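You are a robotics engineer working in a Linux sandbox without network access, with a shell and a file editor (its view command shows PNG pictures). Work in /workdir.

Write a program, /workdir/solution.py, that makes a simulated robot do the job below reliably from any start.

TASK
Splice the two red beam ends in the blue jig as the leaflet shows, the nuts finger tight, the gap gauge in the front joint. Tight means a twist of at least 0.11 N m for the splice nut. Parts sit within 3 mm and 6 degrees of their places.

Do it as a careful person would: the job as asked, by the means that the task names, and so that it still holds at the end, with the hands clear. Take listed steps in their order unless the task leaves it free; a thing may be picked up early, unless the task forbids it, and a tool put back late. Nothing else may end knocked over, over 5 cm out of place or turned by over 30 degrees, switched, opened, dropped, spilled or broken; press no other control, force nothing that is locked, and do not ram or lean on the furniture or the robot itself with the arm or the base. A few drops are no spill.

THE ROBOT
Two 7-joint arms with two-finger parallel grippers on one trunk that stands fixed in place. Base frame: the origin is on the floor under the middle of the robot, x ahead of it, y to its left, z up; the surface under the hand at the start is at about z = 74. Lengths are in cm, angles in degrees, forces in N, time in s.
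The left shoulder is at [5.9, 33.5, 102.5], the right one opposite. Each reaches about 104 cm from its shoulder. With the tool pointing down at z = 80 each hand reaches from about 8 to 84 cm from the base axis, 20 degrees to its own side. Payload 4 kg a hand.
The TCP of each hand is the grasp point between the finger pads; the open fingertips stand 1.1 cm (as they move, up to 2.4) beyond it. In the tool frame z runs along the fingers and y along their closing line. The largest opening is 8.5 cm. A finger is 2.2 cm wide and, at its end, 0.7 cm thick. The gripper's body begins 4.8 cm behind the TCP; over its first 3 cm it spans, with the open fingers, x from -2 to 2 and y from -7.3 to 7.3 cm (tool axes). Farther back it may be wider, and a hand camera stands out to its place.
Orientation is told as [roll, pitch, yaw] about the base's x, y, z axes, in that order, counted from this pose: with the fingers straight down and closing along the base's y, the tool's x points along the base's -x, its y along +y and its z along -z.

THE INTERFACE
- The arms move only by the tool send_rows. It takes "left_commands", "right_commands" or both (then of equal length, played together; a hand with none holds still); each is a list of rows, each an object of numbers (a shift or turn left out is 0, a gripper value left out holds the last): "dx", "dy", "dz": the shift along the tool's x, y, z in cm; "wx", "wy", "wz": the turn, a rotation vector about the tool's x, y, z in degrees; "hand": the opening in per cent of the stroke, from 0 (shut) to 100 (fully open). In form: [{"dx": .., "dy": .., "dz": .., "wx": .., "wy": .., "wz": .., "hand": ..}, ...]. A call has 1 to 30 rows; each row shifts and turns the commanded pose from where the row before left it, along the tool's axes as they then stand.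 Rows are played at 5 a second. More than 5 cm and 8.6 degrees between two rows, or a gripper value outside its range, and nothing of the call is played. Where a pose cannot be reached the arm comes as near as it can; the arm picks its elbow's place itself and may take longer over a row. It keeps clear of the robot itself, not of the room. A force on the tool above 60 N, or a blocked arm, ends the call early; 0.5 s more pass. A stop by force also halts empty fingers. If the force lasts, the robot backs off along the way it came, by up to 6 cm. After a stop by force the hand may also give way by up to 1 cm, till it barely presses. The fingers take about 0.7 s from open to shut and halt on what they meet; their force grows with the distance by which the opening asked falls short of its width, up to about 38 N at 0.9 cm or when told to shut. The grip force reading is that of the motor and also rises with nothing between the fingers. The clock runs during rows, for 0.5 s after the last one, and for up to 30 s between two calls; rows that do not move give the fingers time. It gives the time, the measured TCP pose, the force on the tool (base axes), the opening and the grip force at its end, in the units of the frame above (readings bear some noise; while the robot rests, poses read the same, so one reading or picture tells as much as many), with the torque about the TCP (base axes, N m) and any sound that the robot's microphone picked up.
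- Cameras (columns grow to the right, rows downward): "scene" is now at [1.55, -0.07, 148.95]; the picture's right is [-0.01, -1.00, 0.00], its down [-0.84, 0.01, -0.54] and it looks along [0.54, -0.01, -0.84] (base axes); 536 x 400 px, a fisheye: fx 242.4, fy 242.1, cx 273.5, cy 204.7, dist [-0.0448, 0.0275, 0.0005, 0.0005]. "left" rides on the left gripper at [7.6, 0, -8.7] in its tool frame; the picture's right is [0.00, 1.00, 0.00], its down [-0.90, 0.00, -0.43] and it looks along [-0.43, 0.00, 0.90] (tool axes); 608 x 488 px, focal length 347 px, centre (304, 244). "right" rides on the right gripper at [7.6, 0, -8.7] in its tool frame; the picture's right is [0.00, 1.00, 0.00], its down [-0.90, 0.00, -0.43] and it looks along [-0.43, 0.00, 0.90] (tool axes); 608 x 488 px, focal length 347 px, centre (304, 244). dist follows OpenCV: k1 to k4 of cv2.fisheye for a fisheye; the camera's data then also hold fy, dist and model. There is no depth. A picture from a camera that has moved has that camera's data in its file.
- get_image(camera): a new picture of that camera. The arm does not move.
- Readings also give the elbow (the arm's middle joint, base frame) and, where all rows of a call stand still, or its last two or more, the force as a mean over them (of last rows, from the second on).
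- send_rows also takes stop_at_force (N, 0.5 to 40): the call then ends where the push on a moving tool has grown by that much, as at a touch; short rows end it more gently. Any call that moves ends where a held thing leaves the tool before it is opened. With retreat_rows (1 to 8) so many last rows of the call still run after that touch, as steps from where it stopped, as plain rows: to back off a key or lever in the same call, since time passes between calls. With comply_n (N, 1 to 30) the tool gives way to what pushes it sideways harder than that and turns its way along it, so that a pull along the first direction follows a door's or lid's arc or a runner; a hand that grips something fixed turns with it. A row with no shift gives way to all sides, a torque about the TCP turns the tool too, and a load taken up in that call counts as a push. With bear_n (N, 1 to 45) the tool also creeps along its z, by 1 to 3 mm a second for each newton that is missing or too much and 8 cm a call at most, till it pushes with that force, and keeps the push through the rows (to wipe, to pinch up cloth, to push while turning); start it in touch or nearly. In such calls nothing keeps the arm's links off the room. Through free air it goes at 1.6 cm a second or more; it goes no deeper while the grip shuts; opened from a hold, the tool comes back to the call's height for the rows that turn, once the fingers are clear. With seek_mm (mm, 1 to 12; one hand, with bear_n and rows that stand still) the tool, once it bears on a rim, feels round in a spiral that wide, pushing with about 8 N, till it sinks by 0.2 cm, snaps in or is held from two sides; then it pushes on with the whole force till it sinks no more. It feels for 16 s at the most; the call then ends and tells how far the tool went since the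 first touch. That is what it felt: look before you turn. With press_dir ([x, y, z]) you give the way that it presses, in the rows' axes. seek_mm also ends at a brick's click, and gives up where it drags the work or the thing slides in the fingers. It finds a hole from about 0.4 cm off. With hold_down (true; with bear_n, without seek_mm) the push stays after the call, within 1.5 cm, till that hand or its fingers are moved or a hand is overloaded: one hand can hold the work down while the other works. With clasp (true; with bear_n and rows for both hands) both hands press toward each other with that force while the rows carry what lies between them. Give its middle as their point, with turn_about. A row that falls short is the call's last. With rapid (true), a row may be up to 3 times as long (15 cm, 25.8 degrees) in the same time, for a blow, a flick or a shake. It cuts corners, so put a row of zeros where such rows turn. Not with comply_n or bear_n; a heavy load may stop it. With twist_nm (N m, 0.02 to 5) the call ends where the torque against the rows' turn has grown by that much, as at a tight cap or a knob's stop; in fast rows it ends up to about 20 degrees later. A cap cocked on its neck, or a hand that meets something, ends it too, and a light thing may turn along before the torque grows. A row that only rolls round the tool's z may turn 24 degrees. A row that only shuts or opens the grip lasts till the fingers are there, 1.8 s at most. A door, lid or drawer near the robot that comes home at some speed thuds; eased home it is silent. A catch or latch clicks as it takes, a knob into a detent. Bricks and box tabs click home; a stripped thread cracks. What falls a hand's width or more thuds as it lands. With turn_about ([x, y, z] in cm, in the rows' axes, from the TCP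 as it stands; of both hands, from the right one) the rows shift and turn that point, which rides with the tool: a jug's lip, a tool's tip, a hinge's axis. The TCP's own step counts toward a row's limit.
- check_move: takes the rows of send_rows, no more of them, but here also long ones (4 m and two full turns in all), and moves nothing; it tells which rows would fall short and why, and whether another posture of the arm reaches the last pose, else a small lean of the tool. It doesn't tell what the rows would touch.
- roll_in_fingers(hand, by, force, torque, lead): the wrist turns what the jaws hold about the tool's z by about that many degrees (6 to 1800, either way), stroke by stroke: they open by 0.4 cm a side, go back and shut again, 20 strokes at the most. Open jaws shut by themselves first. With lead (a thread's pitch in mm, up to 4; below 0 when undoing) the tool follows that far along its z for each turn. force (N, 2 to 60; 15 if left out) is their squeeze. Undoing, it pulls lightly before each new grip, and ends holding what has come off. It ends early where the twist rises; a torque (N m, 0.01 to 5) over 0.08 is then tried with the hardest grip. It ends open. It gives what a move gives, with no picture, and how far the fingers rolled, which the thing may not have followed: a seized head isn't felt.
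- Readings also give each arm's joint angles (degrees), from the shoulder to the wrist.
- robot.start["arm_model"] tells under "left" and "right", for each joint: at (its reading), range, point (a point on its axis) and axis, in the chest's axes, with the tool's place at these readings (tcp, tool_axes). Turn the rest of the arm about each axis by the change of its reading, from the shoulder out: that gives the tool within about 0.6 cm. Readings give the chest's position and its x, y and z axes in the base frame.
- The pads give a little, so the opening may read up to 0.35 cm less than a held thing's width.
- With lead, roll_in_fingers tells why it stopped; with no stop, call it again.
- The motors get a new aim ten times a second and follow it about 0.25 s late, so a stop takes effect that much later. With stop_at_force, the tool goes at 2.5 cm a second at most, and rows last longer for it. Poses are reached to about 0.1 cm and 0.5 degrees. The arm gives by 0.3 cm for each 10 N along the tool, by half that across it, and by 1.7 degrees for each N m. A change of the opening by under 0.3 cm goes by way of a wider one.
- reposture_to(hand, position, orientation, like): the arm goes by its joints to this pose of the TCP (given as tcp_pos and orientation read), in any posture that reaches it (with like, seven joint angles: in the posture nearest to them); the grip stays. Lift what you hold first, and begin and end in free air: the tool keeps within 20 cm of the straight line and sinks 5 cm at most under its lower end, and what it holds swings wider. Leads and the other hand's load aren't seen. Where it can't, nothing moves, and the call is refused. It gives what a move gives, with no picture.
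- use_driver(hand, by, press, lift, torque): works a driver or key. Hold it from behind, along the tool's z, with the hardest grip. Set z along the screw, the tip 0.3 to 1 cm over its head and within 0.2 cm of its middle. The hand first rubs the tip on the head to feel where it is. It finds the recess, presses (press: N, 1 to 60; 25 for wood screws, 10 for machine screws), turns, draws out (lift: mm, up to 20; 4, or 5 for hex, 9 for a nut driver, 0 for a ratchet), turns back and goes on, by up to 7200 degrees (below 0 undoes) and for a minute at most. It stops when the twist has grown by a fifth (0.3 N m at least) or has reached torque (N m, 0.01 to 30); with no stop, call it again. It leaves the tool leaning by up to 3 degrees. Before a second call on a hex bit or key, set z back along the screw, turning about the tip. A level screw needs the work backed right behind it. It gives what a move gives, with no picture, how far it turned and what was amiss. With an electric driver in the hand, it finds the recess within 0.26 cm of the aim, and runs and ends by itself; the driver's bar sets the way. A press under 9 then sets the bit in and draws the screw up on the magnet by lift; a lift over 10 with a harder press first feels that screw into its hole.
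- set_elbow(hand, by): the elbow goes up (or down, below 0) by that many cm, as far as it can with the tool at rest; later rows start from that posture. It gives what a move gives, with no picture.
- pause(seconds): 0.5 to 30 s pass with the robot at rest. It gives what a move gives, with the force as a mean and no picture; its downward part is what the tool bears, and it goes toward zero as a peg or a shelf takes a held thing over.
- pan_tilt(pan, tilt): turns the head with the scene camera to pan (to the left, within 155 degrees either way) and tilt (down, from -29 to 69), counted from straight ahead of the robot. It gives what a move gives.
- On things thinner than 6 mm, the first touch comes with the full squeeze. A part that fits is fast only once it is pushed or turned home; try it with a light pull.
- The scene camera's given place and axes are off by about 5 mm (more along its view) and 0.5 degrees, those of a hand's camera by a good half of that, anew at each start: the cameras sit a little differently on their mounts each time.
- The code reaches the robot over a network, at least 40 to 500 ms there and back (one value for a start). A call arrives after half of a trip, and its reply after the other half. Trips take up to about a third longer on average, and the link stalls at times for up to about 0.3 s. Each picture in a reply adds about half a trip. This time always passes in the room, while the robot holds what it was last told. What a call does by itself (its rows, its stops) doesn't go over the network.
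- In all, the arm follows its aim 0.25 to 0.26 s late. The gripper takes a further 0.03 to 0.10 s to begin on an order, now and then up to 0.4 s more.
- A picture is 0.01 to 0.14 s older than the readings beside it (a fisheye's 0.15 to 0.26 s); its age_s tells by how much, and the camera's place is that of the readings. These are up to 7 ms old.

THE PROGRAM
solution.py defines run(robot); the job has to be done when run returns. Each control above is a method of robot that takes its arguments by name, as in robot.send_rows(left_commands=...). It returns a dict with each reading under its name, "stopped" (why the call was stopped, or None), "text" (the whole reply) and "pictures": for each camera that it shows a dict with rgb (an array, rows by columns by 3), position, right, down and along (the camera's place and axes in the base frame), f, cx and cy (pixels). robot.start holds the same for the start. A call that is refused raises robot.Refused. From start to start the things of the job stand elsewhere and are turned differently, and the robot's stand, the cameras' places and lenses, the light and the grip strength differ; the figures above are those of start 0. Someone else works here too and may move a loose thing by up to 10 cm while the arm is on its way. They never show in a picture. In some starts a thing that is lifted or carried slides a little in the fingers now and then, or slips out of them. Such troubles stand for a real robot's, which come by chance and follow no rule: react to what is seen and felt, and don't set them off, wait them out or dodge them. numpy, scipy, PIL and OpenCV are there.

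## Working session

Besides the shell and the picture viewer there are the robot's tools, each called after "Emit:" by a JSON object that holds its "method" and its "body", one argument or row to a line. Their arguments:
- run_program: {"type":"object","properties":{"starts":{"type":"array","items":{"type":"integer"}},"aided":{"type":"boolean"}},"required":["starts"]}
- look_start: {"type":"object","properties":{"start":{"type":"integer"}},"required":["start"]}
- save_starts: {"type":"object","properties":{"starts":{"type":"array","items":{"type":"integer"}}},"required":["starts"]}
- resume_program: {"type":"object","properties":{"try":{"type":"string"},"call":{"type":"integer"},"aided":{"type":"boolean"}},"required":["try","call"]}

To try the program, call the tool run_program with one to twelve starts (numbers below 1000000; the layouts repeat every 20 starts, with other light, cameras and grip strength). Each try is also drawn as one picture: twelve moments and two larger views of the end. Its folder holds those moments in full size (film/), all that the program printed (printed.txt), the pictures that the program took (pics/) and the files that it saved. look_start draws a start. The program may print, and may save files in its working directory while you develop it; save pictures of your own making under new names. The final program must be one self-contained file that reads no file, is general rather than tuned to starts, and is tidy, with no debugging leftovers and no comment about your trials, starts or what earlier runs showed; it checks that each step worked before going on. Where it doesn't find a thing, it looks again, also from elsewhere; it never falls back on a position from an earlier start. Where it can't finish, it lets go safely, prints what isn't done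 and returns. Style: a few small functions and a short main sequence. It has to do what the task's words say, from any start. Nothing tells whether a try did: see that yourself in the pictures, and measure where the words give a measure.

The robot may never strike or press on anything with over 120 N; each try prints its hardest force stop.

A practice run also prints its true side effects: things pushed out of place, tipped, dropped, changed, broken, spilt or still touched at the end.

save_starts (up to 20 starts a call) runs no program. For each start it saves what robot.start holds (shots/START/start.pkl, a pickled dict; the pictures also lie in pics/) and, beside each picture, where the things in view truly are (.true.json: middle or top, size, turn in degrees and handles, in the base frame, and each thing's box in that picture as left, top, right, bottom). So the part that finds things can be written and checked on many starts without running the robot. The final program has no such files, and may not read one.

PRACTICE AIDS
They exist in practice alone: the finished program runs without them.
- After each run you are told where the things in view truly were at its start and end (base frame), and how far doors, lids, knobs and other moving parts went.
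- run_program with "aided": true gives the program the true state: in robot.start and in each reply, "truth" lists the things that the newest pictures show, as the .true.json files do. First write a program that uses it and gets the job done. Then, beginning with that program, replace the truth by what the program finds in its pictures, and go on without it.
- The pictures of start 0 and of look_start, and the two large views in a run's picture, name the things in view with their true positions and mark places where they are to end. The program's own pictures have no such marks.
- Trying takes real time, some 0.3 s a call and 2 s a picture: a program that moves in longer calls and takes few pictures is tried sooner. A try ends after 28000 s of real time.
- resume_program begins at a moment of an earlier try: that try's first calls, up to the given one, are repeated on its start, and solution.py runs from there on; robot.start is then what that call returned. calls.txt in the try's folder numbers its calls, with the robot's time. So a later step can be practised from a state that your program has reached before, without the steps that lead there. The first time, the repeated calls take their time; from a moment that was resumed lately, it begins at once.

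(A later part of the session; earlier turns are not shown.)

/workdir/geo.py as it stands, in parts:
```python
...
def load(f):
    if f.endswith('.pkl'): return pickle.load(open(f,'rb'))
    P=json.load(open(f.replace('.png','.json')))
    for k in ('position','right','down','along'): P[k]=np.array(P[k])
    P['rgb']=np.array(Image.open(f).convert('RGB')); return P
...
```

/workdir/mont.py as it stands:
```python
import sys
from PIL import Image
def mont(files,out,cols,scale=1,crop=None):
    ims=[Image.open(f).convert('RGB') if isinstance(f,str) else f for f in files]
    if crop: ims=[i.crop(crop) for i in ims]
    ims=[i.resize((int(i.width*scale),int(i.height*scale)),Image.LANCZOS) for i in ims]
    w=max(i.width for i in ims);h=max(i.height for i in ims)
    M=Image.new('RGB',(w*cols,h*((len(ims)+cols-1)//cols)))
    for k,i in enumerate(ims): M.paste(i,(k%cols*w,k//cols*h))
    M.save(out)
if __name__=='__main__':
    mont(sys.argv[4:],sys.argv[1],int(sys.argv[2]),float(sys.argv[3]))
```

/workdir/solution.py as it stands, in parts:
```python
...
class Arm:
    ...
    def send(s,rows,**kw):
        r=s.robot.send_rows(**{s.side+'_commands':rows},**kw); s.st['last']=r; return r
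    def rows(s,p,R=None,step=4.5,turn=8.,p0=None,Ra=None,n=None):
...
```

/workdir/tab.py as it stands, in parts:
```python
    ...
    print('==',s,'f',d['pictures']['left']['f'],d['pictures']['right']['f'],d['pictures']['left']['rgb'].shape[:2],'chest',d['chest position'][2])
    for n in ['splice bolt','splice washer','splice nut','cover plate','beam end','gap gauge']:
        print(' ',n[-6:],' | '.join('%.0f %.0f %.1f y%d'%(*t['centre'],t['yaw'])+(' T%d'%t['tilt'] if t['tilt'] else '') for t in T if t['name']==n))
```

```bash
cd /workdir; grep -v '^left_\|^chest\|^cal' runs/005*/printed.txt | cut -c1-700
```

```text
[-17.2, 15.1, -8.7, 97.9, 2.5, 67.2, 97.5]
[-133.0, -50.6, -84.9, 88.2, -50.3, 95.1, -45.0]
{'stopped': None, 'text': "right hand would fall short: row 1 (row 1: the arm would meet the robot's body; short by 39.9 cm and 0.0 degrees; another posture of the arm reaches the last pose)", 'right hand would fall short': "row 1 (row 1: the arm would meet the robot's body; short by 39.9 cm and 0.0 degrees; another posture of the arm reaches the last pose)", 'pictures': {}}
every row is in reach
go t 16.8 [45.18, -0.02, 85.17] [-0.2, -0.2, 90.0] F [-0.2, -0.1, -0.5] M [-0.02, -0.02, 0.0] w 8.52 0.1 None
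[-103.7  -68.7  -91.7   87.7  -68.9   89.1  -79. ]
zero t 18.3 [45.09, 0.08, 85.18] [-0.2, -0.2, 90.0] F [-0.1, 0.1, 0.5] M [0.01, -0.02, 0.02] w 8.52 0.1 None
fix t 19.1 [44.97, -0.03, 84.94] [-0.2, -0.2, 90.0] F [-0.3, 0.0, 0.3] M [0.0, 0.01, -0.02] w 8.52 0.0 None
fix t 19.9 [44.99, -0.02, 84.93] [0.3, 0.4, 90.0] F [0.3, 0.4, 0.4] M [0.04, 0.0, -0.03] w 8.52 0.0 None
fix t 20.6 [45.03, 0.06, 85.03] [-0.2, -0.2, 90.0] F [-0.8, 0.0, 0.0] M [0.01, -0.02, 0.0] w 8.52 0.0 None
go t 21.6 [44.99, -0.01, 79.89] [0.1, 0.0, 90.0] F [-0.6, -0.4, 0.6] M [0.02, -0.06, 0.04] w 8.52 0.1 None
[-103.8  -73.1  -95.1   90.2  -73.    85.2  -77.5]
zero t 22.4 [44.99, 0.0, 79.89] [0.1, 0.1, 90.0] F [-0.8, -0.5, 0.7] M [-0.02, 0.01, 0.02] w 8.52 0.1 None
fix t 23.1 [44.96, -0.0, 80.0] [0.1, 0.1, 90.0] F [0.9, -0.3, 0.6] M [-0.01, 0.0, 0.02] w 8.52 0.0 None
fix t 23.9 [45.08, 0.01, 80.0] [0.2, 0.1, 90.0] F [0.3, 0.4, 0.1] M [0.01, 0.01, 0.01] w 8.52 0.3 None
fix t 24.7 [44.99, -0.03, 79.98] [-0.4, 0.1, 90.0] F [-0.2, -0.6, -0.5] M [0.01, 0.04, -0.03] w 8.52 0.2 None
go t 27.6 [44.95, -0.1, 79.99] [-0.3, -0.1, -179.9] F [-0.1, 0.2, -0.6] M [0.0, -0.01, 0.04] w 8.52 0.0 None
[-105.1  -66.9 -103.5   90.6  -66.8   77.5   10.5]
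zero t 28.4 [44.94, -0.1, 79.99] [-0.3, -0.1, 179.9] F [0.8, 0.0, 0.8] M [0.0, 0.01, 0.02] w 8.52 0.2 None
fix t 29.2 [45.02, -0.0, 79.99] [0.2, -0.1, 179.9] F [0.3, 0.5, 0.2] M [0.03, 0.01, 0.03] w 8.52 0.2 None
fix t 29.9 [45.01, 0.01, 79.97] [-0.3, -0.1, 179.9] F [-0.2, -0.4, 0.1] M [0.0, 0.0, 0.04] w 8.52 0.0 None
fix t 30.7 [44.89, 0.03, 79.98] [0.2, -0.1, -179.6] F [-0.7, -0.2, -0.4] M [-0.03, -0.03, -0.02] w 8.52 0.1 None
dx t 31.5 [45.01, 0.02, 80.06] [0.2, -0.1, -179.6] F [-0.1, -0.1, -0.3] M [0.03, -0.01, 0.02] w 8.52 0.1 None
dx t 32.2 [45.0, 0.03, 80.06] [0.2, -0.1, -179.6] F [0.1, 0.1, -0.1] M [-0.01, 0.0, -0.02] w 8.52 0.1 None
dx t 33.0 [45.11, 0.02, 80.06] [0.2, -0.1, -179.6] F [0.4, -0.3, 0.5] M [-0.03, 0.0, -0.02] w 8.52 0.0 None
dx t 33.8 [45.1, -0.01, 80.15] [0.2, -0.1, -179.6] F [-0.3, -1.1, 0.9] M [-0.03, 0.01, -0.01] w 8.52 0.1 None
dx t 34.5 [45.1, -0.0, 80.14] [0.2, -0.1, -179.6] F [-0.5, 0.3, 0.0] M [-0.01, 0.0, 0.01] w 8.52 0.0 None
dx t 35.3 [44.99, 0.02, 80.03] [0.2, -0.1, -179.6] F [-0.6, 0.1, 0.3] M [-0.02, 0.0, -0.01] w 8.52 0.1 None
real 20.600247144699097
touch8.5 t 42.5 [45.08, 0.02, 75.09] [0.0, 0.2, 179.9] F [-0.2, -0.2, -0.1] M [-0.05, 0.0, 0.01] w 8.52 0.3 stopped in row 25 (right hand): the force on the tool changed by as much as was asked; the commanded pose now lies on the row's line, as far along as the tool got
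  rest t 43.7 [45.09, 0.02, 75.09] [-0.1, 0.3, 179.9] F [0.8, -0.9, 0.0] M [-0.03, 0.0, 0.0] w 8.52 0.2 None
touch5 t 49.1 [44.93, -0.03, 76.09] [-0.1, -0.2, 179.9] F [0.0, 0.0, 0.7] M [-0.03, 0.02, -0.01] w 5.05 0.3 stopped in row 15 (right hand): the force on the tool changed by as much as was asked; the commanded pose now lies on the row's line, as far along as the tool got
  rest t 50.3 [44.95, -0.01, 76.1] [-0.1, -0.2, 179.9] F [0.6, -0.5, 0.2] M [-0.01, 0.01, 0.0] w 5.05 0.2 None
touch3.2 t 54.9 [45.0, -0.05, 76.33] [0.0, 0.2, 179.9] F [-0.5, -0.2, 0.4] M [-0.01, 0.03, 0.01] w 3.23 0.1 stopped in row 12 (right hand): the force on the tool changed by as much as was asked; the commanded pose now lies on the row's line, as far along as the tool got
  rest t 56.1 [45.0, -0.04, 76.34] [-0.1, 0.3, 179.9] F [-0.6, 0.0, 0.0] M [-0.05, -0.04, 0.01] w 3.23 0.2 None
touch2.4 t 60.6 [45.05, 0.07, 76.41] [0.5, -0.2, -179.6] F [-0.4, 0.0, 0.6] M [-0.01, -0.02, 0.0] w 2.46 0.0 stopped in row 11 (right hand): the force on the tool changed by as much as was asked; the commanded pose now lies on the row's line, as far along as the tool got
  rest t 61.8 [45.06, 0.07, 76.41] [0.5, -0.2, -179.6] F [0.4, -0.1, 0.2] M [-0.02, 0.0, 0.0] w 2.46 0.0 None
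touch1.2 t 66.1 [44.93, 0.05, 76.42] [-0.3, 0.2, 179.6] F [0.5, 0.0, 0.9] M [0.0, 0.02, -0.02] w 1.27 0.0 stopped in row 10 (right hand): the force on the tool changed by as much as was asked; the commanded pose now lies on the row's line, as far along as the tool got
  rest t 67.3 [44.93, 0.05, 76.42] [-0.3, 0.3, 179.5] F [-0.7, -0.2, -0.5] M [-0.02, 0.03, 0.0] w 1.27 0.2 None
touch0 t 72.0 [45.03, -0.13, 76.4] [0.2, -0.2, -180.0] F [0.2, -0.9, 0.9] M [-0.02, 0.0, 0.0] w 0.02 28.5 stopped in row 12 (right hand): the force on the tool changed by as much as was asked; the commanded pose now lies on the row's line, as far along as the tool got
  rest t 73.1 [45.04, -0.12, 76.4] [0.2, -0.2, -180.0] F [-0.1, -0.5, -0.6] M [-0.01, 0.01, 0.01] w 0.02 28.4 None
time: 72.0
right_tcp_pos: [45.03, -0.13, 76.4]
right_orientation: [0.2, -0.2, -180.0]
right_contact_force: [0.2, -0.9, 0.9]
right_wrist_torque: [-0.02, 0.0, 0.0]
right_gripper_width: 0.02
right_gripper_force: 28.5
right_joint angles: [-105.8, -70.1, -105.9, 91.1, -69.4, 74.9, 11.3]
right_elbow: [15.54, 5.42, 116.14]
right joints allow a turn about the tool's z of: [190.0, -200.0]
head pan, tilt: [-0.6, 57.4]
stopped in row 12 (right hand): the force on the tool changed by as much as was asked; the commanded pose now lies on the row's line, as far along as the tool got
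  push t 74.3 [45.03, 0.01, 76.4] [0.2, -0.2, -179.9] F [-1.1, -0.5, 2.5] M [0.05, -0.01, 0.01] w 0.02 28.3 None
  push t 75.5 [45.03, 0.01, 76.4] [0.2, -0.1, -180.0] F [-1.0, -0.8, 4.4] M [-0.01, -0.04, 0.03] w 0.02 28.3 None
  push t 76.6 [45.03, 0.01, 76.39] [0.1, -0.1, -180.0] F [-1.9, -1.1, 6.3] M [-0.02, -0.03, -0.01] w 0.02 28.1 None
  back t 77.8 [45.03, 0.01, 76.4] [0.2, -0.1, -180.0] F [0.0, -0.9, 4.3] M [0.02, 0.0, 0.0] w 0.02 28.6 None
  back t 79.0 [45.03, 0.01, 76.4] [0.2, -0.2, -180.0] F [-0.8, 0.1, 2.5] M [0.01, 0.03, -0.01] w 0.02 28.6 None
  back t 80.2 [45.03, 0.01, 76.4] [0.2, -0.2, -180.0] F [0.3, -1.2, 1.0] M [0.0, 0.02, -0.01] w 0.02 28.4 None
  back t 81.3 [45.01, -0.03, 76.53] [0.2, -0.2, -179.9] F [-0.5, -0.2, -0.2] M [-0.02, 0.01, -0.01] w 0.02 28.2 None
  back t 82.5 [44.94, -0.04, 76.61] [0.2, -0.2, -180.0] F [0.1, 0.2, 0.1] M [0.02, 0.01, 0.01] w 0.02 28.5 None
  back t 83.7 [45.02, -0.03, 76.73] [0.2, -0.2, -180.0] F [0.1, 0.2, -0.1] M [-0.05, -0.01, -0.01] w 0.02 27.8 None
real 51.60322403907776
[-131.   -64.1 -102.6   43.4  -62.4   95.5   -6.1]
[-131.5  -60.4 -114.4   44.2  -57.9   95.6   80.7]
[-130.4  -57.6 -119.7   48.3  -51.2   95.1  125.7]
[-131.2  -62.8 -107.2   42.9  -62.2   95.    36.9]
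[-129.9  -65.5  -95.9   46.2  -64.6   99.2  -47.2]
[-128.1  -67.   -91.    48.9  -66.7  106.  -109.4]
[-128.8  -66.6  -92.2   47.6  -65.5  104.   -90.4]
real 82.54550218582153
```

```bash
cd /workdir; python3 -c "
from mont import *
mont([f'shots/{i}/pics/000_right.png' for i in (1,2,3,4,8,9,13,14,15,16,17,18)],'tmp/a.png',3,1.05,(0,0,608,400))
"
```

```text
(no output)
```

View /workdir/tmp/a.png

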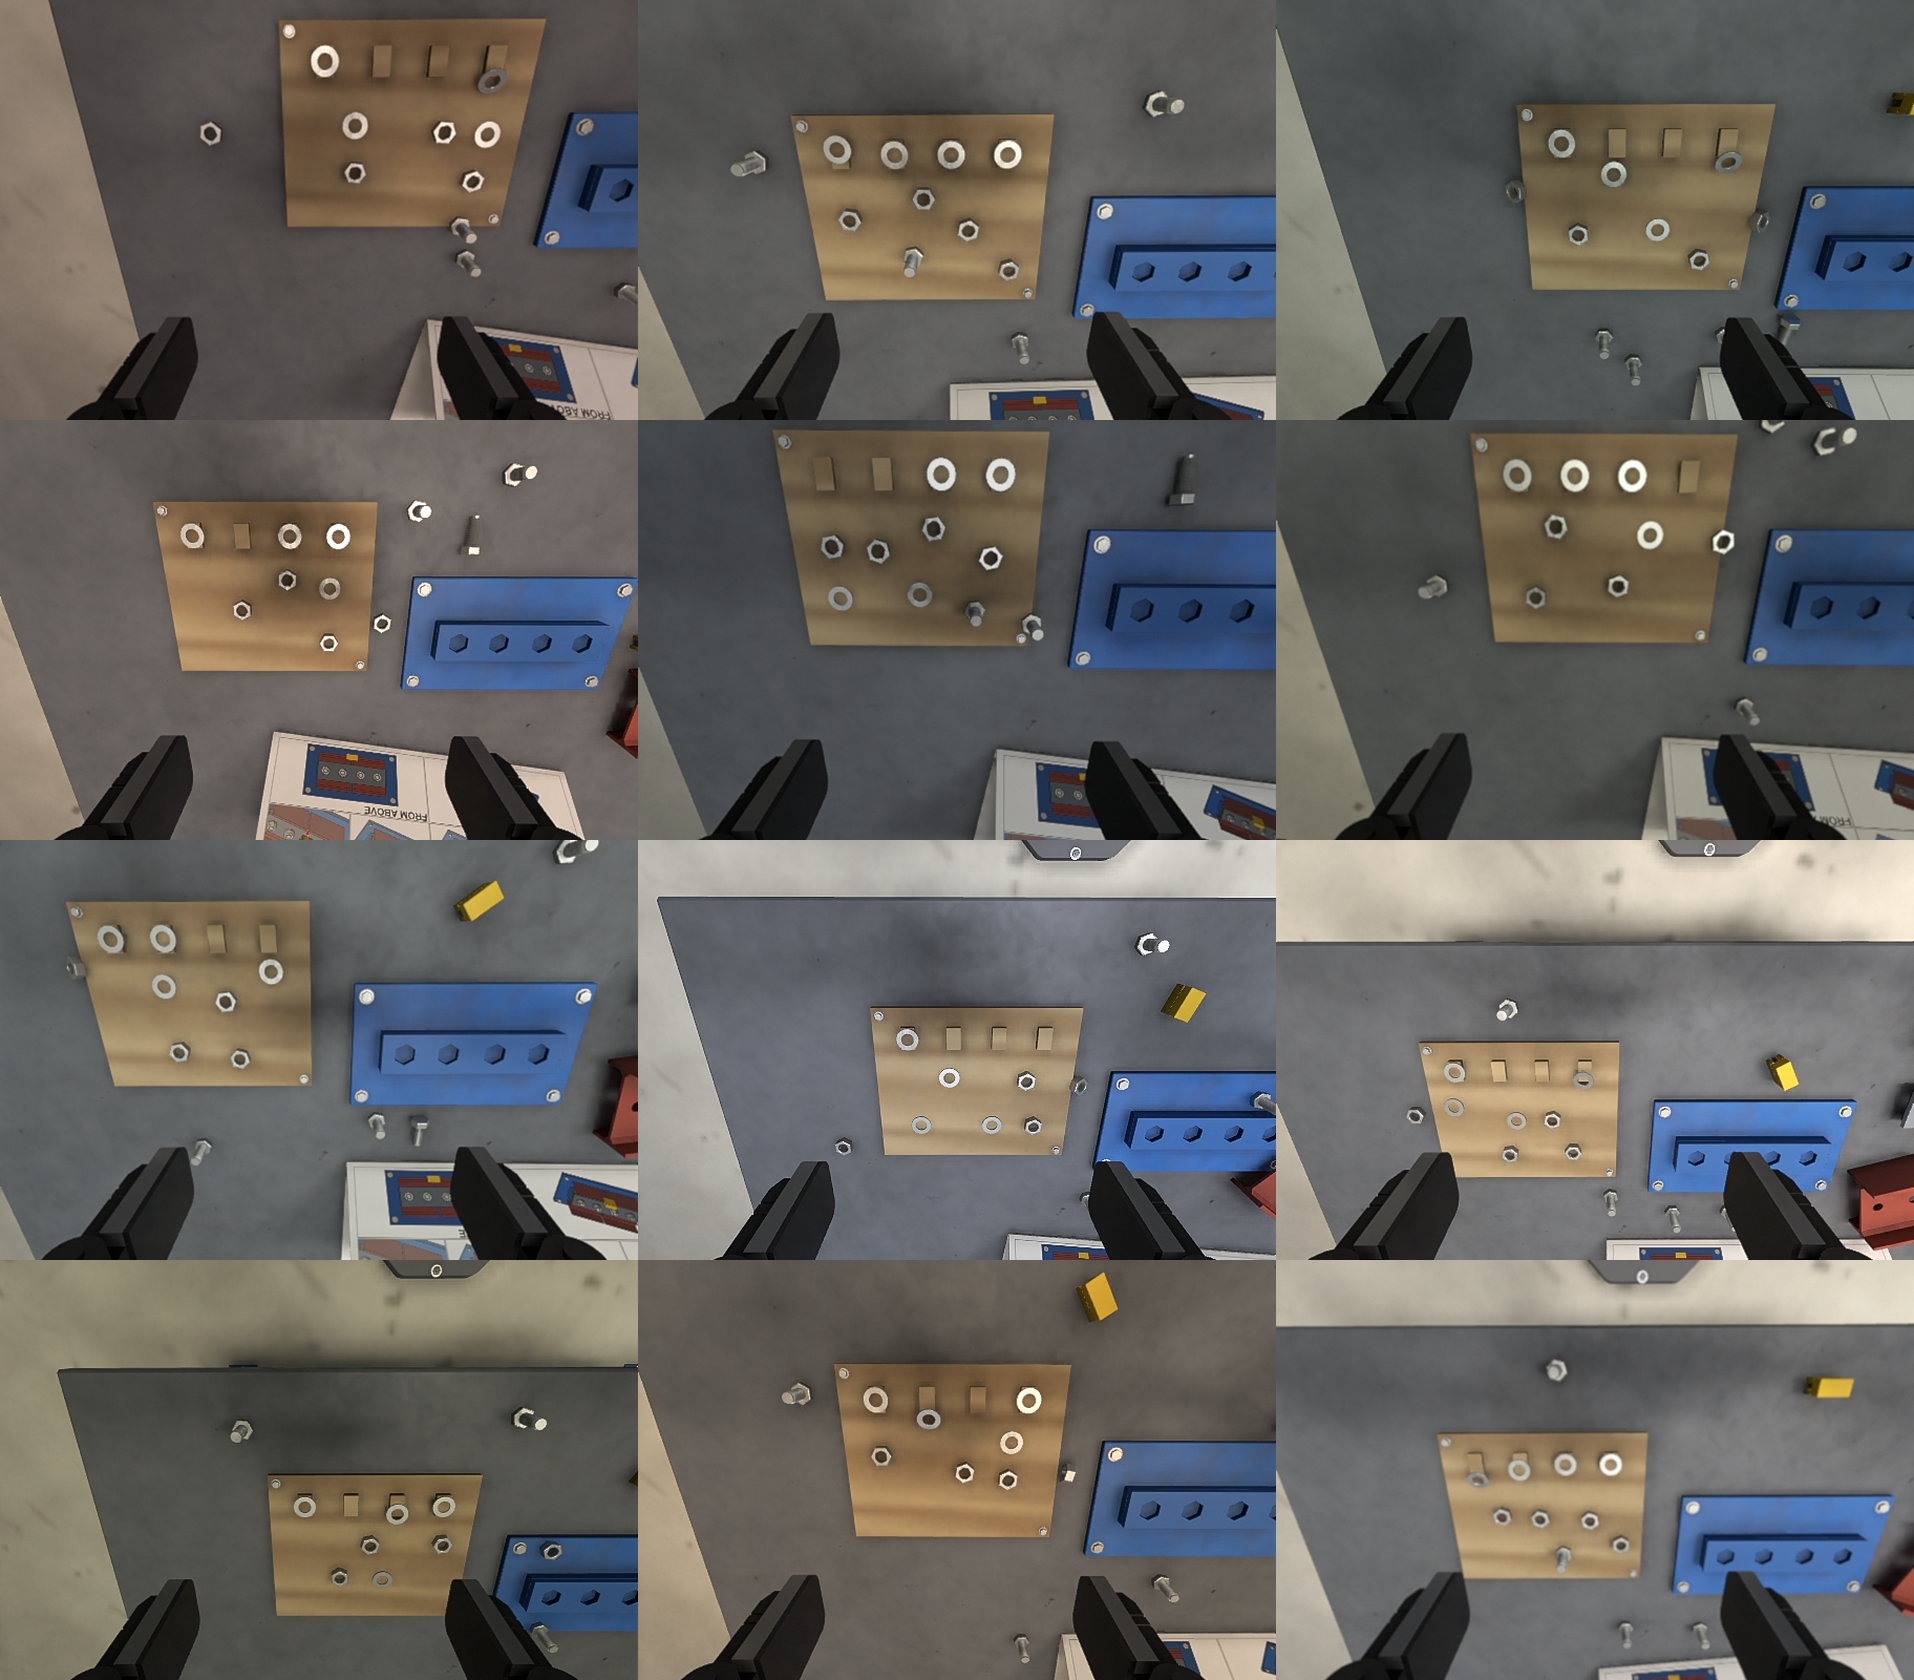

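```bash
cd /workdir; mkdir -p src; cat > src/a_geom.py <<'E'
"""Beam splice: find every part by fitting its edges in the hand cameras, then stack the parts by touch.

Lengths are in cm, angles in degrees; poses are 4 x 4 matrices in the base frame.
"""
import cv2
import numpy as np
from scipy import ndimage
from scipy.spatial.transform import Rotation

TABLE = 74.0
HOLES = (7.05, 2.45, -2.45, -7.05)


# ---------------------------------------------------------------- poses

def shift(x=0.0, y=0.0, z=0.0):
    pose = np.eye(4)
    pose[:3, 3] = x, y, z
    return pose


def turn(x=0.0, y=0.0, z=0.0):
    pose = np.eye(4)
    pose[:3, :3] = cv2.Rodrigues(np.radians([x, y, z]))[0]
    return pose


def rotvec(pose):
    return Rotation.from_matrix(pose[:3, :3]).as_rotvec(degrees=True)


def moved(pose, points):
    return points @ pose[:3, :3].T + pose[:3, 3]


def placed(pose, position):
    pose = pose.copy()
    pose[:3, 3] = position
    return pose


def yaw_of(pose):
    return np.degrees(np.arctan2(-pose[0, 1], pose[1, 1]))


def tilt_of(pose):
    return np.degrees(np.arccos(np.clip(pose[2, 2], -1, 1)))


def wrap(angle, period=360.0):
    return (angle + period / 2) % period - period / 2


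def unit(vectors):
    return vectors / (norm(vectors, axis=-1, keepdims=True) + 1e-9)


def apart(a, b):
    return norm(a[:2, 3] - b[:2, 3])


def grid(*axes):
    return np.stack(np.meshgrid(*axes, indexing="ij"), -1).reshape(-1, len(axes))


inv, norm = np.linalg.inv, np.linalg.norm
DOWN = turn(y=180)


# ---------------------------------------------------------------- shapes

class Prism:
    """A convex outline drawn up from z = low to z = high."""

    def __init__(self, outline, low, high):
        self.outline, self.low, self.high = np.array(outline, float), low, high
        self.sides = np.roll(self.outline, -1, 0) - self.outline
        self.normals = unit(self.sides[:, ::-1] * [1, -1])
        self.offsets = (self.normals * self.outline).sum(1)
        self.middle = self.outline.mean(0)
        self.radius = norm(self.outline[0] - self.middle) if len(outline) > 8 else None

    def distance(self, points):
        x, y, z = points[..., 0], points[..., 1], points[..., 2]
        if self.radius:
            walls = [np.hypot(x - self.middle[0], y - self.middle[1]) - self.radius]
        else:
            walls = [x * n[0] + y * n[1] - d for n, d in zip(self.normals, self.offsets)]
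        return np.maximum.reduce(walls + [self.low - z, z - self.high])

    def edges(self, step):
        """Rows of point, direction and radius; a radius marks the outline of a round wall."""
        def spread(length):
            count = max(1, round(length / step))
            return (np.arange(count) + 0.5) / count
        heights = self.low + (self.high - self.low) * spread(self.high - self.low)
        rows = [[*(corner + t * side), z, *unit(side), 0, 0] for corner, side in zip(self.outline, self.sides)
                for t in spread(norm(side)) for z in (self.low, self.high)]
        if self.radius:
            return rows + [[*self.middle, z, 0, 0, 1, r] for z in heights for r in (self.radius, -self.radius)]
        return rows + [[*corner, z, 0, 0, 1, 0] for corner in self.outline for z in heights]


def box(length, width, low, high, x=0.0, y=0.0):
    return Prism(np.array([[1, 1], [-1, 1], [-1, -1], [1, -1]]) * [length / 2, width / 2] + [x, y], low, high)


def disc(width, low, high, x=0.0, y=0.0, corners=20):
    angles = np.arange(corners) * 2 * np.pi / corners
    radius = width / 2 / np.cos(np.pi / corners)
    return Prism(radius * np.c_[np.cos(angles), np.sin(angles)] + [x, y], low, high)


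def hexagon(width, low, high, x=0.0, y=0.0):
    return disc(width, low, high, x, y, 6)


class Shape:
    """Prisms with holes; period is the turn about z after which the shape looks the same."""

    def __init__(self, name, solids, holes=(), period=360, step=0.3):
        self.name, self.solids, self.holes, self.period = name, solids, holes, period
        rows = [row for prism in solids for row in prism.edges(step)]
        rows += [row for prism in holes for row in prism.edges(0.3) if not row[5]]
        rows = np.array(rows)
        self.points, self.directions, self.radii = rows[:, :3], rows[:, 3:6], rows[:, 6:]
        self.size = norm(self.points, axis=1).max()

    def distance(self, points):
        inside = np.minimum.reduce([prism.distance(points) for prism in self.solids])
        return np.maximum.reduce([inside] + [-prism.distance(points) for prism in self.holes])

    def hides(self, points, eye):
        reach = np.geomspace(0.08, min(1.5 * self.size, 7), 12)[:, None, None]
        return (self.distance(points + reach * unit(eye - points)) < -0.012).any(0)

    def seen_from(self, eye):
        """The points and directions of the edges that an eye sees, all in the shape's own frame."""
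        points = self.points + self.radii * unit(np.cross(self.directions, eye - self.points))
        seen = ~self.hides(points, eye)
        return points[seen], self.directions[seen]


BOLT = Shape("bolt", [hexagon(1.9, -1.9, -1.12), disc(1.2, -1.12, 1.9)], period=60)
NUT = Shape("nut", [hexagon(1.9, -0.5, 0.5)], [disc(1.24, -0.5, 0.5)], 60)
WASHER = Shape("washer", [disc(2.4, -0.12, 0.12, corners=28)], [disc(1.3, -0.12, 0.12)], 15)
PLATE = Shape("cover plate", [box(5, 18.4, -0.3, 0.3)], [disc(1.35, -0.3, 0.3, y=y) for y in HOLES], 180, 0.6)
BEAM = Shape("beam end", [box(0.55, 9, -2.75, 2.75, x) for x in (4.725, -4.725)] + [box(9.4, 9, -0.2, 0.2)],
             [disc(1.35, -0.2, 0.2, y=y) for y in (2.3, -2.3)], 180, 0.6)
GAUGE = Shape("gap gauge", [box(1.7, 3.2, -1.4, 1.4)], [box(0.66, 3.2, -1.4, 0)], 180)
JIG = Shape("jig", [box(14, 25, 0, 1), box(4.4, 19, 1, 3)] + [disc(1.5, 1, 1.2, x, y) for x in (5.7, -5.7) for y in (11.3, -11.3)],
            [hexagon(2.03, 2.2, 3, y=y) for y in HOLES], 180, 0.8)
E
cat > t_cal.py <<'E'
exec(open('src/a_geom.py').read())
from geo import load
from scipy.optimize import least_squares
class View:
    def __init__(s,P):
        s.raw=np.eye(4); s.raw[:3]=np.c_[P['right'],P['down'],P['along'],P['position']]
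        s.f=P['f']; s.c=np.array([P['cx'],P['cy']])-.5; s.rgb=P['rgb']; s.pose=s.raw; s.k=0
        im=cv2.GaussianBlur(np.sqrt(P['rgb'].astype(np.float32)+10)*20,(0,0),.7)
        s.grad=np.dstack([cv2.Scharr(im,-1,1,0),cv2.Scharr(im,-1,0,1)])/32
    def project(s,X):
        q=(X-s.pose[:3,3])@s.pose[:3,:3]; q=q[...,:2]/q[...,2:]
        return s.c+s.f*q*(1+s.k*(q**2).sum(-1,keepdims=True))
    def find(s,X,D,r):
        uv=s.project(X); n=unit(s.project(X+.01*D)-uv)[:,::-1]*[1,-1]
        t=np.arange(-r,r+.01,.5); q=(uv[:,None]+t[:,None]*n[:,None]).astype(np.float32)
        g=np.dstack([cv2.remap(s.grad[...,i:i+3],q[...,0],q[...,1],cv2.INTER_CUBIC) for i in (0,3)])
        a=norm(g[...,:3]*n[:,None,:1]+g[...,3:]*n[:,None,1:],axis=2)
        m=a[:,1:-1]; peak=(m>=a[:,:-2])&(m>a[:,2:])
        k=(peak*m/(m+10)*np.exp(-(t[1:-1]/r)**2)).argmax(1); i=np.arange(len(k))
        l,c,h=a[i,k],a[i,k+1],a[i,k+2]
        off=t[k+1]+.25*(l-h)/(l-2*c+h-1e-9)
        ok=peak[i,k]&(c>4)&(uv[:,1]<300)&(uv.min(1)>3)&(uv[:,0]<604)
        return uv+off[:,None]*n,n,ok
V=[View(load(f'runs/005_start0/cal{k}.pkl')) for k in range(14)]
names='mx my mz rx ry rz x y yaw f k  bx by bz  barx bary barz af y1 y2 sx sy sr floor'.split()
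def deform(p,x):
    p=p.copy();o=p.copy()
    scr=(abs(o[:,0])>4.5)&(abs(o[:,0])<6.9)&(abs(o[:,1])>10)&(abs(o[:,1])<12.4)
    base=~scr&((abs(o[:,0])>6.9)|(abs(o[:,1])>12.4)); poc=(abs(o[:,0])<1.5)&(abs(o[:,1])<9); bar=~(scr|base|poc)
    p[base,0]*=1+x[11]/7;p[base,1]*=1+x[12]/12.5;p[base,2]*=1+x[13]
    p[bar,0]*=1+x[14]/2.2;p[bar,1]*=1+x[15]/9.5;p[(bar|poc)&(o[:,2]>2.9),2]+=x[16]
    p[poc&(o[:,2]<2.9),2]+=x[23]
    c=np.c_[0*o[:,0],np.sign(o[:,1])*np.where(abs(o[:,1])>4.7,7.05,2.45)]
    p[poc,:2]+=((o[:,:2]-c)*x[17]/2.03)[poc]; p[poc,1]+=(np.sign(o[:,1])*np.where(abs(o[:,1])>4.7,x[19],x[18]))[poc]
    c=np.sign(o[:,:2])*[5.7,11.3]; p[scr,:2]+=(np.sign(c)*x[20:22]+(o[:,:2]-c)*x[22]/1.5)[scr]
    return p
def setx(x):
    for v in V: v.pose=v.raw@shift(*x[:3])@turn(*x[3:6]); v.f=346.6+x[9]; v.k=x[10]
    return shift(60+x[6],x[7],74)@turn(z=x[8])
x=np.zeros(len(names))
for it,r in enumerate((12,10,8,5,4,3,2,2,2)):
    J=setx(x); obs=[]
    for v in V:
        p,d=JIG.seen_from(moved(inv(J),v.pose[:3,3])); q,n,ok=v.find(moved(J,deform(p,x)),d@J[:3,:3].T,r); obs.append((p[ok],q[ok],n[ok]))
    def res(x):
        J=setx(x); return np.concatenate([((v.project(moved(J,deform(p,x)))-q)*n).sum(1) for v,(p,q,n) in zip(V,obs)])
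    nn=9 if it<3 else len(x)
    s=least_squares(lambda y:res(np.r_[y,x[nn:]]),x[:nn],loss='cauchy',f_scale=r/6); x[:nn]=s.x
    print(r,len(s.fun),np.median(abs(s.fun)))
print(dict(zip(names,x.round(3).tolist())))
i=0
for p,q,n in obs:
    e=s.fun[i:i+len(p)];i+=len(p);k=abs(e)<.8; print(np.linalg.lstsq(n[k],e[k])[0].round(2),np.median(abs(e)).round(2),end='; ')
E
python3 t_cal.py
```

```text
12 4776 0.6436790782972142
10 4763 0.5963120813602708
8 4761 0.5695285620174582
5 4756 0.2860123749074207
4 4755 0.26111776615543464
3 4748 0.24906286025302993
2 4718 0.24255964000690683
2 4715 0.2415268570750484
2 4718 0.24180232695949172
{'mx': 0.209, 'my': -0.129, 'mz': 0.121, 'rx': -0.149, 'ry': -0.113, 'rz': 0.305, 'x': 0.069, 'y': -0.115, 'yaw': -0.211, 'f': 2.126, 'k': -0.004, 'bx': -0.192, 'by': -0.254, 'bz': 0.184, 'barx': -0.059, 'bary': -0.129, 'barz': -0.081, 'af': 0.037, 'y1': -0.013, 'y2': -0.053, 'sx': -0.034, 'sy': -0.172, 'sr': 0.007, 'floor': 0.054}
[-0.15 -0.14] 0.34; [0.27 0.06] 0.33; [-0.03 -0.17] 0.36; [-0.01 -0.01] 0.22; [-0.04  0.15] 0.23; [0.04 0.06] 0.17; [-0.06 -0.06] 0.17; [-0.14  0.04] 0.19; [0.12 0.13] 0.22; [-0.04 -0.1 ] 0.18; [0.02 0.  ] 0.31; [0.13 0.04] 0.28; [0.05 0.04] 0.33; [-0.09 -0.06] 0.28; 
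```

```bash
cd /workdir; cat > col.py <<'E'
import pickle,time
class Arm:
    def __init__(self, robot, side):
        self.robot, self.side = robot, side
        self.sign = 1 if side == "left" else -1
        self.shoulder = np.array([5.9, 33.3 * self.sign, 102.5])
        self.read(robot.start)
    def read(self, reply):
        self.pose = shift(*reply[self.side + "_tcp_pos"])
        self.pose[:3, :3] = Rotation.from_euler("xyz", reply[self.side + "_orientation"], degrees=True).as_matrix() @ DOWN[:3, :3]
        self.width = reply[self.side + "_gripper_width"]
        self.force = np.array(reply[self.side + "_contact_force"])
        self.joints=reply[self.side+'_joint angles']; self.t=reply['time']
        return reply["stopped"]
    def posture(self, pose):
        reach = pose[:3, 3] - 31 * pose[:3, 2] - self.shoulder
        span = norm(reach)
        along = min((span ** 2 + 42.1 ** 2 - 31.4 ** 2) / (2 * span), 42.1)
        up = unit(np.cross(reach, np.cross([0, 0, 1], reach)))
        forearm = unit(reach * (1 - along / span) - up * np.sqrt(42.1 ** 2 - along ** 2)) @ pose[:3, :3]
        return span, np.degrees(np.arccos(forearm[2])), np.degrees(np.arctan2(-forearm[1], forearm[0]))
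    def reaches(self, pose):
        span, bend, roll = self.posture(pose)
        return 28 < span < 71 and 15 < bend < 112 and abs(roll) < 155
    def path(self, start, end):
        def parts(pose):
            axis = np.cross([0, 0, -1], pose[:3, 2])
            lean = unit(axis) * (180 - tilt_of(pose))
            return np.r_[pose[:3, 3], lean, yaw_of(turn(*-lean) @ pose)]
        a, b = parts(start), parts(end)
        rolled = self.posture(start)[2] - self.posture(end)[2]
        b[6] = a[6] + rolled + wrap(b[6] - a[6] - rolled)
        count = int(max(norm((b - a)[:3]) / 4, norm((b - a)[3:]) / 7)) + 1
        return [shift(*s[:3]) @ turn(*s[3:6]) @ turn(z=s[6]) @ DOWN for s in np.linspace(a, b, count + 1)[1:]]
    def follow(self, poses, **options):
        steps = [inv(a) @ b for a, b in zip([self.pose] + poses, poses)]
        rows = [dict(zip(("dx", "dy", "dz", "wx", "wy", "wz"), map(float, [*s[:3, 3], *rotvec(s)]))) for s in steps]
        for first in range(0, len(rows), 30):
            stop = self.read(self.robot.send_rows(**{self.side + "_commands": rows[first:first + 30]}, **options))
            if stop:
                print('STOP',stop); return stop
    def go(self,pose):
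        self.follow(self.path(self.pose,pose)+[pose])
        e=inv(pose)@self.pose
        print(self.side,self.t,pose[:3,3].round(1),round(yaw_of(pose)),'err %.2f %.1f'%(norm(e[:3,3]),norm(rotvec(e))),np.round(self.posture(pose)),self.joints)
    def park(self):
        self.read(self.robot.reposture_to(hand=self.side,position=[42,52*self.sign,102],orientation=[0,0,90*self.sign],like=[-27,15,0,97,0,68,117*self.sign]))
        print('park',self.t,self.joints)
    def view(self,spot,yaw,height,pitch=0):
        axis=unit(np.cross([0,0,1],self.shoulder-spot))
        for lean in (0,8,16,24,32,40):
            pose=shift(*spot)@turn(*axis*lean)@turn(z=yaw)@turn(y=pitch)@DOWN@shift(z=-height)
            if self.reaches(pose): return pose
    def azimuth(self,spot): return np.degrees(np.arctan2(spot[1]-self.shoulder[1],spot[0]-self.shoulder[0]))
def run(robot):
    t0=time.time()
    L,R=Arm(robot,'left'),Arm(robot,'right'); D=[]; truth={}
    def snap(A,tag):
        r=robot.get_image(camera=A.side if A else 'scene'); P=list(r['pictures'].values())[0]
        P.update(tag=tag,side=A.side if A else 'scene',tool=A.pose if A else None); D.append(P)
        for t in r['truth']: truth[(t['name'],)+tuple(np.round(t['centre']))]=t
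        P['truth']=r['truth']
    def see(A,tag,*a):
        p=A.view(np.array(a[0],float),*a[1:])
        if p is None: print('no view',tag,a); return
        A.go(p); snap(A,tag)
    pl=[t['centre'] for t in robot.start['truth'] if t['name']=='cover plate']
    J=np.array([max(p[0] for p in pl)+7,round(pl[0][1])-27,74])
    L.park();R.park(); robot.pan_tilt(pan=0,tilt=52); robot.pause(seconds=.5); snap(None,'scene')
    for dx,dy in ((-12,20),(-12,42),(6,42),(6,20)): see(L,'survey',J+[dx,dy,0],L.azimuth(J+[dx,dy,0])+40,22)
    for psi,h in ((45,22),(100,13),(160,22),(225,13),(290,20)): see(L,'cal',J+[-2,4,0],L.azimuth(J)+psi,h)
    L.park()
    for psi,h in ((70,20),(135,13),(200,22),(260,13),(315,22)): see(R,'cal',J+[-2,-4,0],R.azimuth(J)+psi,h)
    for dx,dy in ((-13,2),(-13,-18),(-13,-40),(-3,-30),(7,-42),(7,-20),(6,0)): see(R,'survey',J+[dx,dy,0],R.azimuth(J+[dx,dy,0])-35,22)
    parts=[t for t in truth.values() if t['name'].startswith('splice')]
    odd=[t for t in parts if t['tilt']>3]+[t for t in parts if t['tilt']<=3 and t['name']=='splice nut' and t['centre'][2]<74.7][:1]+[t for t in parts if t['tilt']<=3 and t['name']=='splice bolt'][:1]
    for t in odd:
        for psi in (-30,-100): see(R,('close',t['name'],t['centre'],t['yaw'],t['tilt']),t['centre'],R.azimuth(t['centre'])+psi,8)
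    pickle.dump(dict(D=D,J=J,truth=list(truth.values())),open('data.pkl','wb'))
    print('real',time.time()-t0,t0); print(' '*3000)
E
cat src/a_geom.py col.py > solution.py
```

```text
(no output)
```

Emit:
{"method": "run_program", "body": {
  "starts": [3,15,17],
  "aided": true
}}

```text
start 3: the program ran to its end; ended at 104 s after 68 calls; force stops 0; side effects: none; picture: runs/006_start3/film.png
truly, at the start (base frame, cm): splice bolt middle [65.0, -5.6, 74.8], turned 84.0 degrees; splice washer middle [52.3, -21.7, 74.9], turned -88.0 degrees; splice bolt middle [66.0, -12.7, 75.9], turned 166.0 degrees; splice washer middle [45.4, -15.7, 75.5], turned -85.0 degrees; splice bolt middle [66.2, -27.0, 75.9], turned -176.0 degrees; splice washer middle [46.7, -26.2, 74.9], turned -99.0 degrees; splice bolt middle [70.1, -23.3, 75.9], turned -69.0 degrees; splice washer middle [43.7, -31.0, 75.7], turned -90.0 degrees; cover plate middle [39.0, 32.0, 76.3], turned -90.0 degrees; beam end middle [74.0, 36.5, 76.7], turned -108.0 degrees; cover plate middle [48.0, 32.0, 76.3], turned -90.0 degrees; beam end middle [63.1, 23.7, 76.7], turned -94.0 degrees; gap gauge middle [40.5, 0.1, 75.4], turned -92.0 degrees; splice nut middle [51.3, -11.5, 75.0], turned 62.0 degrees; splice nut middle [55.5, -17.2, 75.3], turned -73.0 degrees; splice nut middle [52.7, -29.7, 75.3], turned -86.0 degrees
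truly, at the end (base frame, cm): splice bolt middle [65.0, -5.6, 74.8], turned 84.0 degrees; splice washer middle [52.3, -21.7, 74.9], turned -88.0 degrees; splice bolt middle [66.0, -12.7, 75.9], turned 166.0 degrees; splice washer middle [45.4, -15.7, 75.5], turned -85.0 degrees; splice bolt middle [66.2, -27.0, 75.9], turned -176.0 degrees; splice washer middle [46.7, -26.2, 74.9], turned -99.0 degrees; splice bolt middle [70.1, -23.3, 75.9], turned -69.0 degrees; cover plate middle [39.0, 32.0, 76.3], turned -90.0 degrees; beam end middle [74.0, 36.5, 76.7], turned -108.0 degrees; cover plate middle [48.0, 32.0, 76.3], turned -90.0 degrees; beam end middle [63.1, 23.7, 76.7], turned -94.0 degrees; gap gauge middle [40.5, 0.1, 75.4], turned -92.0 degrees; splice nut middle [51.3, -11.5, 75.0], turned 62.0 degrees; splice nut middle [55.5, -17.2, 75.3], turned -73.0 degrees; splice nut middle [52.7, -29.7, 75.3], turned -86.0 degrees; leaflet middle [80.6, 5.9, 87.3], turned -90.0 degrees

start 15: the program ran to its end; ended at 103 s after 60 calls; force stops 0; side effects: none; picture: runs/006_start15/film.png
truly, at the start (base frame, cm): splice bolt middle [75.9, -10.6, 75.9], turned -43.0 degrees; splice washer middle [54.8, -31.2, 75.7], turned -99.0 degrees; splice bolt middle [76.1, -18.6, 75.9], turned -177.0 degrees; splice washer middle [60.6, -39.7, 74.9], turned -98.0 degrees; splice bolt middle [46.7, -39.3, 75.9], turned -21.0 degrees; splice washer middle [58.7, -47.2, 74.9], turned -89.0 degrees; splice bolt middle [73.1, -27.6, 75.9], turned -19.0 degrees; splice washer middle [53.7, -46.0, 75.7], turned -90.0 degrees; cover plate middle [49.0, 17.0, 76.3], turned -90.0 degrees; beam end middle [79.9, 25.0, 76.7], turned -23.0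 degrees; cover plate middle [58.2, 17.0, 76.3], turned -89.0 degrees; beam end middle [72.3, 10.7, 76.7], turned -72.0 degrees; gap gauge middle [53.9, -8.0, 75.4], turned 30.0 degrees; splice nut middle [65.0, -32.7, 75.3], turned -125.0 degrees; splice nut middle [60.2, -35.1, 75.3], turned 19.0 degrees; splice nut middle [65.3, -40.8, 75.3], turned 15.0 degrees
truly, at the end (base frame, cm): splice bolt middle [75.9, -10.6, 75.9], turned -43.0 degrees; splice washer middle [54.8, -31.2, 75.7], turned -99.0 degrees; splice bolt middle [76.1, -18.6, 75.9], turned -177.0 degrees; splice washer middle [60.6, -39.7, 74.9], turned -98.0 degrees; splice bolt middle [46.7, -39.3, 75.9], turned -21.0 degrees; splice washer middle [58.7, -47.2, 74.9], turned -89.0 degrees; splice bolt middle [73.1, -27.6, 75.9], turned -19.0 degrees; splice washer middle [53.7, -46.0, 75.7], turned -90.0 degrees; cover plate middle [49.0, 17.0, 76.3], turned -90.0 degrees; beam end middle [79.9, 25.0, 76.7], turned -23.0 degrees; cover plate middle [58.2, 17.0, 76.3], turned -89.0 degrees; beam end middle [72.3, 10.7, 76.7], turned -72.0 degrees; gap gauge middle [53.9, -8.0, 75.4], turned 30.0 degrees; splice nut middle [65.0, -32.7, 75.3], turned -125.0 degrees; splice nut middle [60.2, -35.1, 75.3], turned 19.0 degrees; splice nut middle [65.3, -40.8, 75.3], turned 15.0 degrees

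start 17: the program ran to its end; ended at 110 s after 64 calls; force stops 0; side effects: none; picture: runs/006_start17/film.png
truly, at the start (base frame, cm): splice bolt middle [76.2, -19.0, 75.9], turned 0.0 degrees; splice washer middle [43.7, -21.0, 75.7], turned -90.0 degrees; splice bolt middle [45.0, 6.7, 74.8], turned -93.0 degrees; splice washer middle [48.1, -22.3, 74.9], turned -89.0 degrees; splice bolt middle [66.2, -2.0, 75.9], turned -14.0 degrees; splice washer middle [45.6, -30.9, 75.4], turned -90.0 degrees; splice bolt middle [43.3, -43.7, 75.9], turned -152.0 degrees; splice washer middle [43.7, -36.0, 75.7], turned -90.0 degrees; cover plate middle [39.0, 27.0, 76.3], turned -90.0 degrees; beam end middle [67.8, 37.1, 76.7], turned -126.0 degrees; cover plate middle [48.0, 27.0, 76.3], turned -90.0 degrees; beam end middle [62.9, 21.9, 76.7], turned 157.0 degrees; gap gauge middle [35.1, -15.7, 75.4], turned -148.0 degrees; splice nut middle [51.5, -16.0, 75.0], turned 78.0 degrees; splice nut middle [52.1, -22.5, 75.3], turned -93.0 degrees; splice nut middle [51.3, -27.2, 75.3], turned -40.0 degrees
truly, at the end (base frame, cm): splice bolt middle [76.2, -19.0, 75.9], turned 0.0 degrees; splice washer middle [43.7, -21.0, 75.7], turned -90.0 degrees; splice bolt middle [45.0, 6.7, 74.8], turned -93.0 degrees; splice washer middle [48.1, -22.3, 74.9], turned -89.0 degrees; splice bolt middle [66.2, -2.0, 75.9], turned -14.0 degrees; splice washer middle [45.6, -30.9, 75.4], turned -90.0 degrees; cover plate middle [39.0, 27.0, 76.3], turned -90.0 degrees; beam end middle [67.8, 37.1, 76.7], turned -126.0 degrees; cover plate middle [48.0, 27.0, 76.3], turned -90.0 degrees; beam end middle [62.9, 21.9, 76.7], turned 157.0 degrees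; gap gauge middle [35.1, -15.7, 75.4], turned -148.0 degrees; splice nut middle [51.5, -16.0, 75.0], turned 78.0 degrees; splice nut middle [52.1, -22.5, 75.3], turned -93.0 degrees; splice nut middle [51.3, -27.2, 75.3], turned -40.0 degrees; leaflet middle [84.2, 7.6, 87.3], turned -89.0 degrees
```

```bash
cd /workdir; grep real runs/00[678]*/printed.txt; cat runs/007*/printed.txt | cut -c1-150
```

```text
runs/006_start15/printed.txt:real 76.81742668151855 1797946748.5716336
runs/006_start17/printed.txt:real 82.24023056030273 1797946749.7490351
runs/006_start3/printed.txt:real 80.56896615028381 1797946748.5702753cat: 'runs/007*/printed.txt': No such file or directory
```

```bash
cd /workdir; cat runs/006_start15/printed.txt | cut -c1-150; python3 -c "
from mont import *; import pickle
D=pickle.load(open('runs/006_start3/data.pkl','rb'))['D']
mont([Image.fromarray(P['rgb']) for P in D],'tmp/a.png',6,.54)
"
```

```text
park 2.8 [-29.3, 15.2, -1.6, 93.6, 0.4, 71.4, 117.6]
park 15.2 [21.6, 26.7, 73.7, 95.4, 153.7, -77.9, -33.9]
left 20.8 [53.2 10.  96. ] 14 err 0.12 0.2 [ 58.  70. 140.] [12.1, 35.4, -24.5, 76.4, 14.9, 71.3, 128.9]
left 23.2 [53.2 32.  96. ] 38 err 0.21 0.1 [ 53.  65. 140.] [-10.2, 27.9, -17.2, 87.8, 8.8, 65.6, 132.7]
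left 25.2 [71.2 32.  96. ] 39 err 0.31 0.5 [ 70.  89. 140.] [-3.6, 54.3, -14.9, 37.9, 12.1, 89.0, 136.0]
left 27.4 [68.3 11.  95.8] 20 err 0.42 0.3 [ 66.  74. 140.] [11.8, 48.3, -19.4, 50.9, 15.4, 74.6, 132.5]
left 29.4 [60.7 -4.3 95.8] 9 err 0.09 0.2 [ 67.  74. 137.] [25.9, 48.9, -21.7, 51.0, 17.6, 74.6, 128.0]
left 32.0 [61.7 -5.  86.9] 64 err 0.21 0.4 [65. 63. 82.] [30.6, 53.5, -8.2, 56.0, 7.3, 63.4, 78.3]
left 34.9 [60.7 -4.3 95.8] 124 err 0.13 0.4 [67. 74. 22.] [35.8, 46.5, 4.1, 52.7, -3.3, 72.6, 23.5]
left 37.9 [61.7 -5.  86.9] -171 err 0.11 0.2 [ 65.  63. -43.] [41.1, 53.3, 16.7, 56.5, -15.1, 64.1, -34.9]
left 41.0 [60.9 -4.4 93.8] -106 err 0.06 0.1 [  66.   71. -108.] [47.0, 49.7, 32.2, 54.5, -26.3, 73.4, -94.5]
park 52.6 [-26.3, 15.0, 2.1, 93.8, -0.5, 71.2, 118.3]
right 57.2 [ 63.2 -14.   94. ] 91 err 12.63 50.4 [ 65.  77. 107.] [43.9, 74.5, 116.1, 79.9, 102.3, -117.5, -175.5]
right 59.0 [ 63.2 -14.   87. ] 156 err 12.80 11.5 [62. 67. 42.] [44.7, 76.9, 116.0, 79.2, 98.8, -117.4, -175.4]
right 62.2 [ 63.2 -14.   96. ] -139 err 0.13 0.3 [ 65.  80. -23.] [45.8, 63.4, 88.0, 57.4, 114.1, -102.4, -124.9]
right 65.0 [ 63.2 -14.   87. ] -79 err 0.05 0.4 [ 62.  67. -83.] [47.5, 67.1, 79.9, 66.7, 114.9, -90.4, -61.0]
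right 68.4 [ 63.2 -14.   96. ] -24 err 0.16 0.4 [  65.   80. -138.] [44.9, 58.1, 75.6, 58.2, 124.4, -95.5, -12.8]
right 70.2 [52.2 -8.  96. ] -6 err 0.29 0.1 [  58.   70. -145.] [64.9, 51.0, 78.0, 78.3, 130.4, -88.3, 2.3]
right 72.5 [ 52.2 -28.   96. ] -28 err 0.32 0.3 [  53.   65. -145.] [49.5, 46.9, 82.9, 91.4, 133.2, -83.9, 7.9]
right 74.8 [ 52.2 -50.   96. ] -55 err 0.11 0.5 [  55.   67. -145.] [20.8, 50.3, 83.1, 85.8, 130.6, -87.3, 6.7]
right 76.6 [ 62.2 -40.   96. ] -42 err 0.13 0.1 [  62.   75. -145.] [24.2, 55.2, 77.4, 68.1, 126.5, -92.8, -0.8]
right 78.6 [ 69.3 -51.2  95.8] -50 err 0.05 0.4 [  66.   73. -145.] [8.3, 59.1, 74.3, 54.5, 119.7, -89.3, -7.3]
right 81.5 [ 72.2 -30.   96. ] -32 err 0.18 0.4 [  71.   92. -145.] [18.1, 63.0, 70.9, 34.6, 120.6, -101.9, -16.6]
right 83.6 [ 68.3 -11.   95.8] -15 err 0.09 0.3 [  66.   74. -145.] [43.3, 58.3, 71.6, 53.8, 122.4, -88.0, -8.7]
right 86.2 [ 54.8 -31.2  83.7] -28 err 0.17 0.3 [  50.   48. -150.] [40.8, 57.6, 73.3, 96.3, 122.0, -72.7, 18.2]
right 90.2 [ 54.8 -31.2  83.7] -98 err 0.17 0.4 [ 50.  48. -80.] [43.4, 65.2, 84.1, 96.2, 114.5, -82.1, -48.2]
right 92.6 [ 60.  -52.3  82.5] -49 err 0.17 0.3 [  58.   57. -150.] [11.8, 65.2, 72.4, 77.3, 118.5, -80.2, 9.7]
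right 95.6 [ 60.  -52.3  82.5] -119 err 0.25 0.3 [ 58.  57. -80.] [13.4, 70.1, 80.6, 77.4, 111.3, -85.6, -57.6]
right 99.8 [ 74.8 -10.9  83.8] -12 err 0.19 0.4 [  69.   69. -150.] [35.1, 71.9, 68.9, 41.7, 115.0, -82.9, -8.5]
right 103.0 [ 74.8 -10.9  83.8] -82 err 0.22 0.4 [ 69.  69. -80.] [36.0, 73.1, 72.9, 42.4, 110.8, -83.7, -78.0]
real 76.81742668151855 1797946748.5716336
                                                                                                                                                      
```

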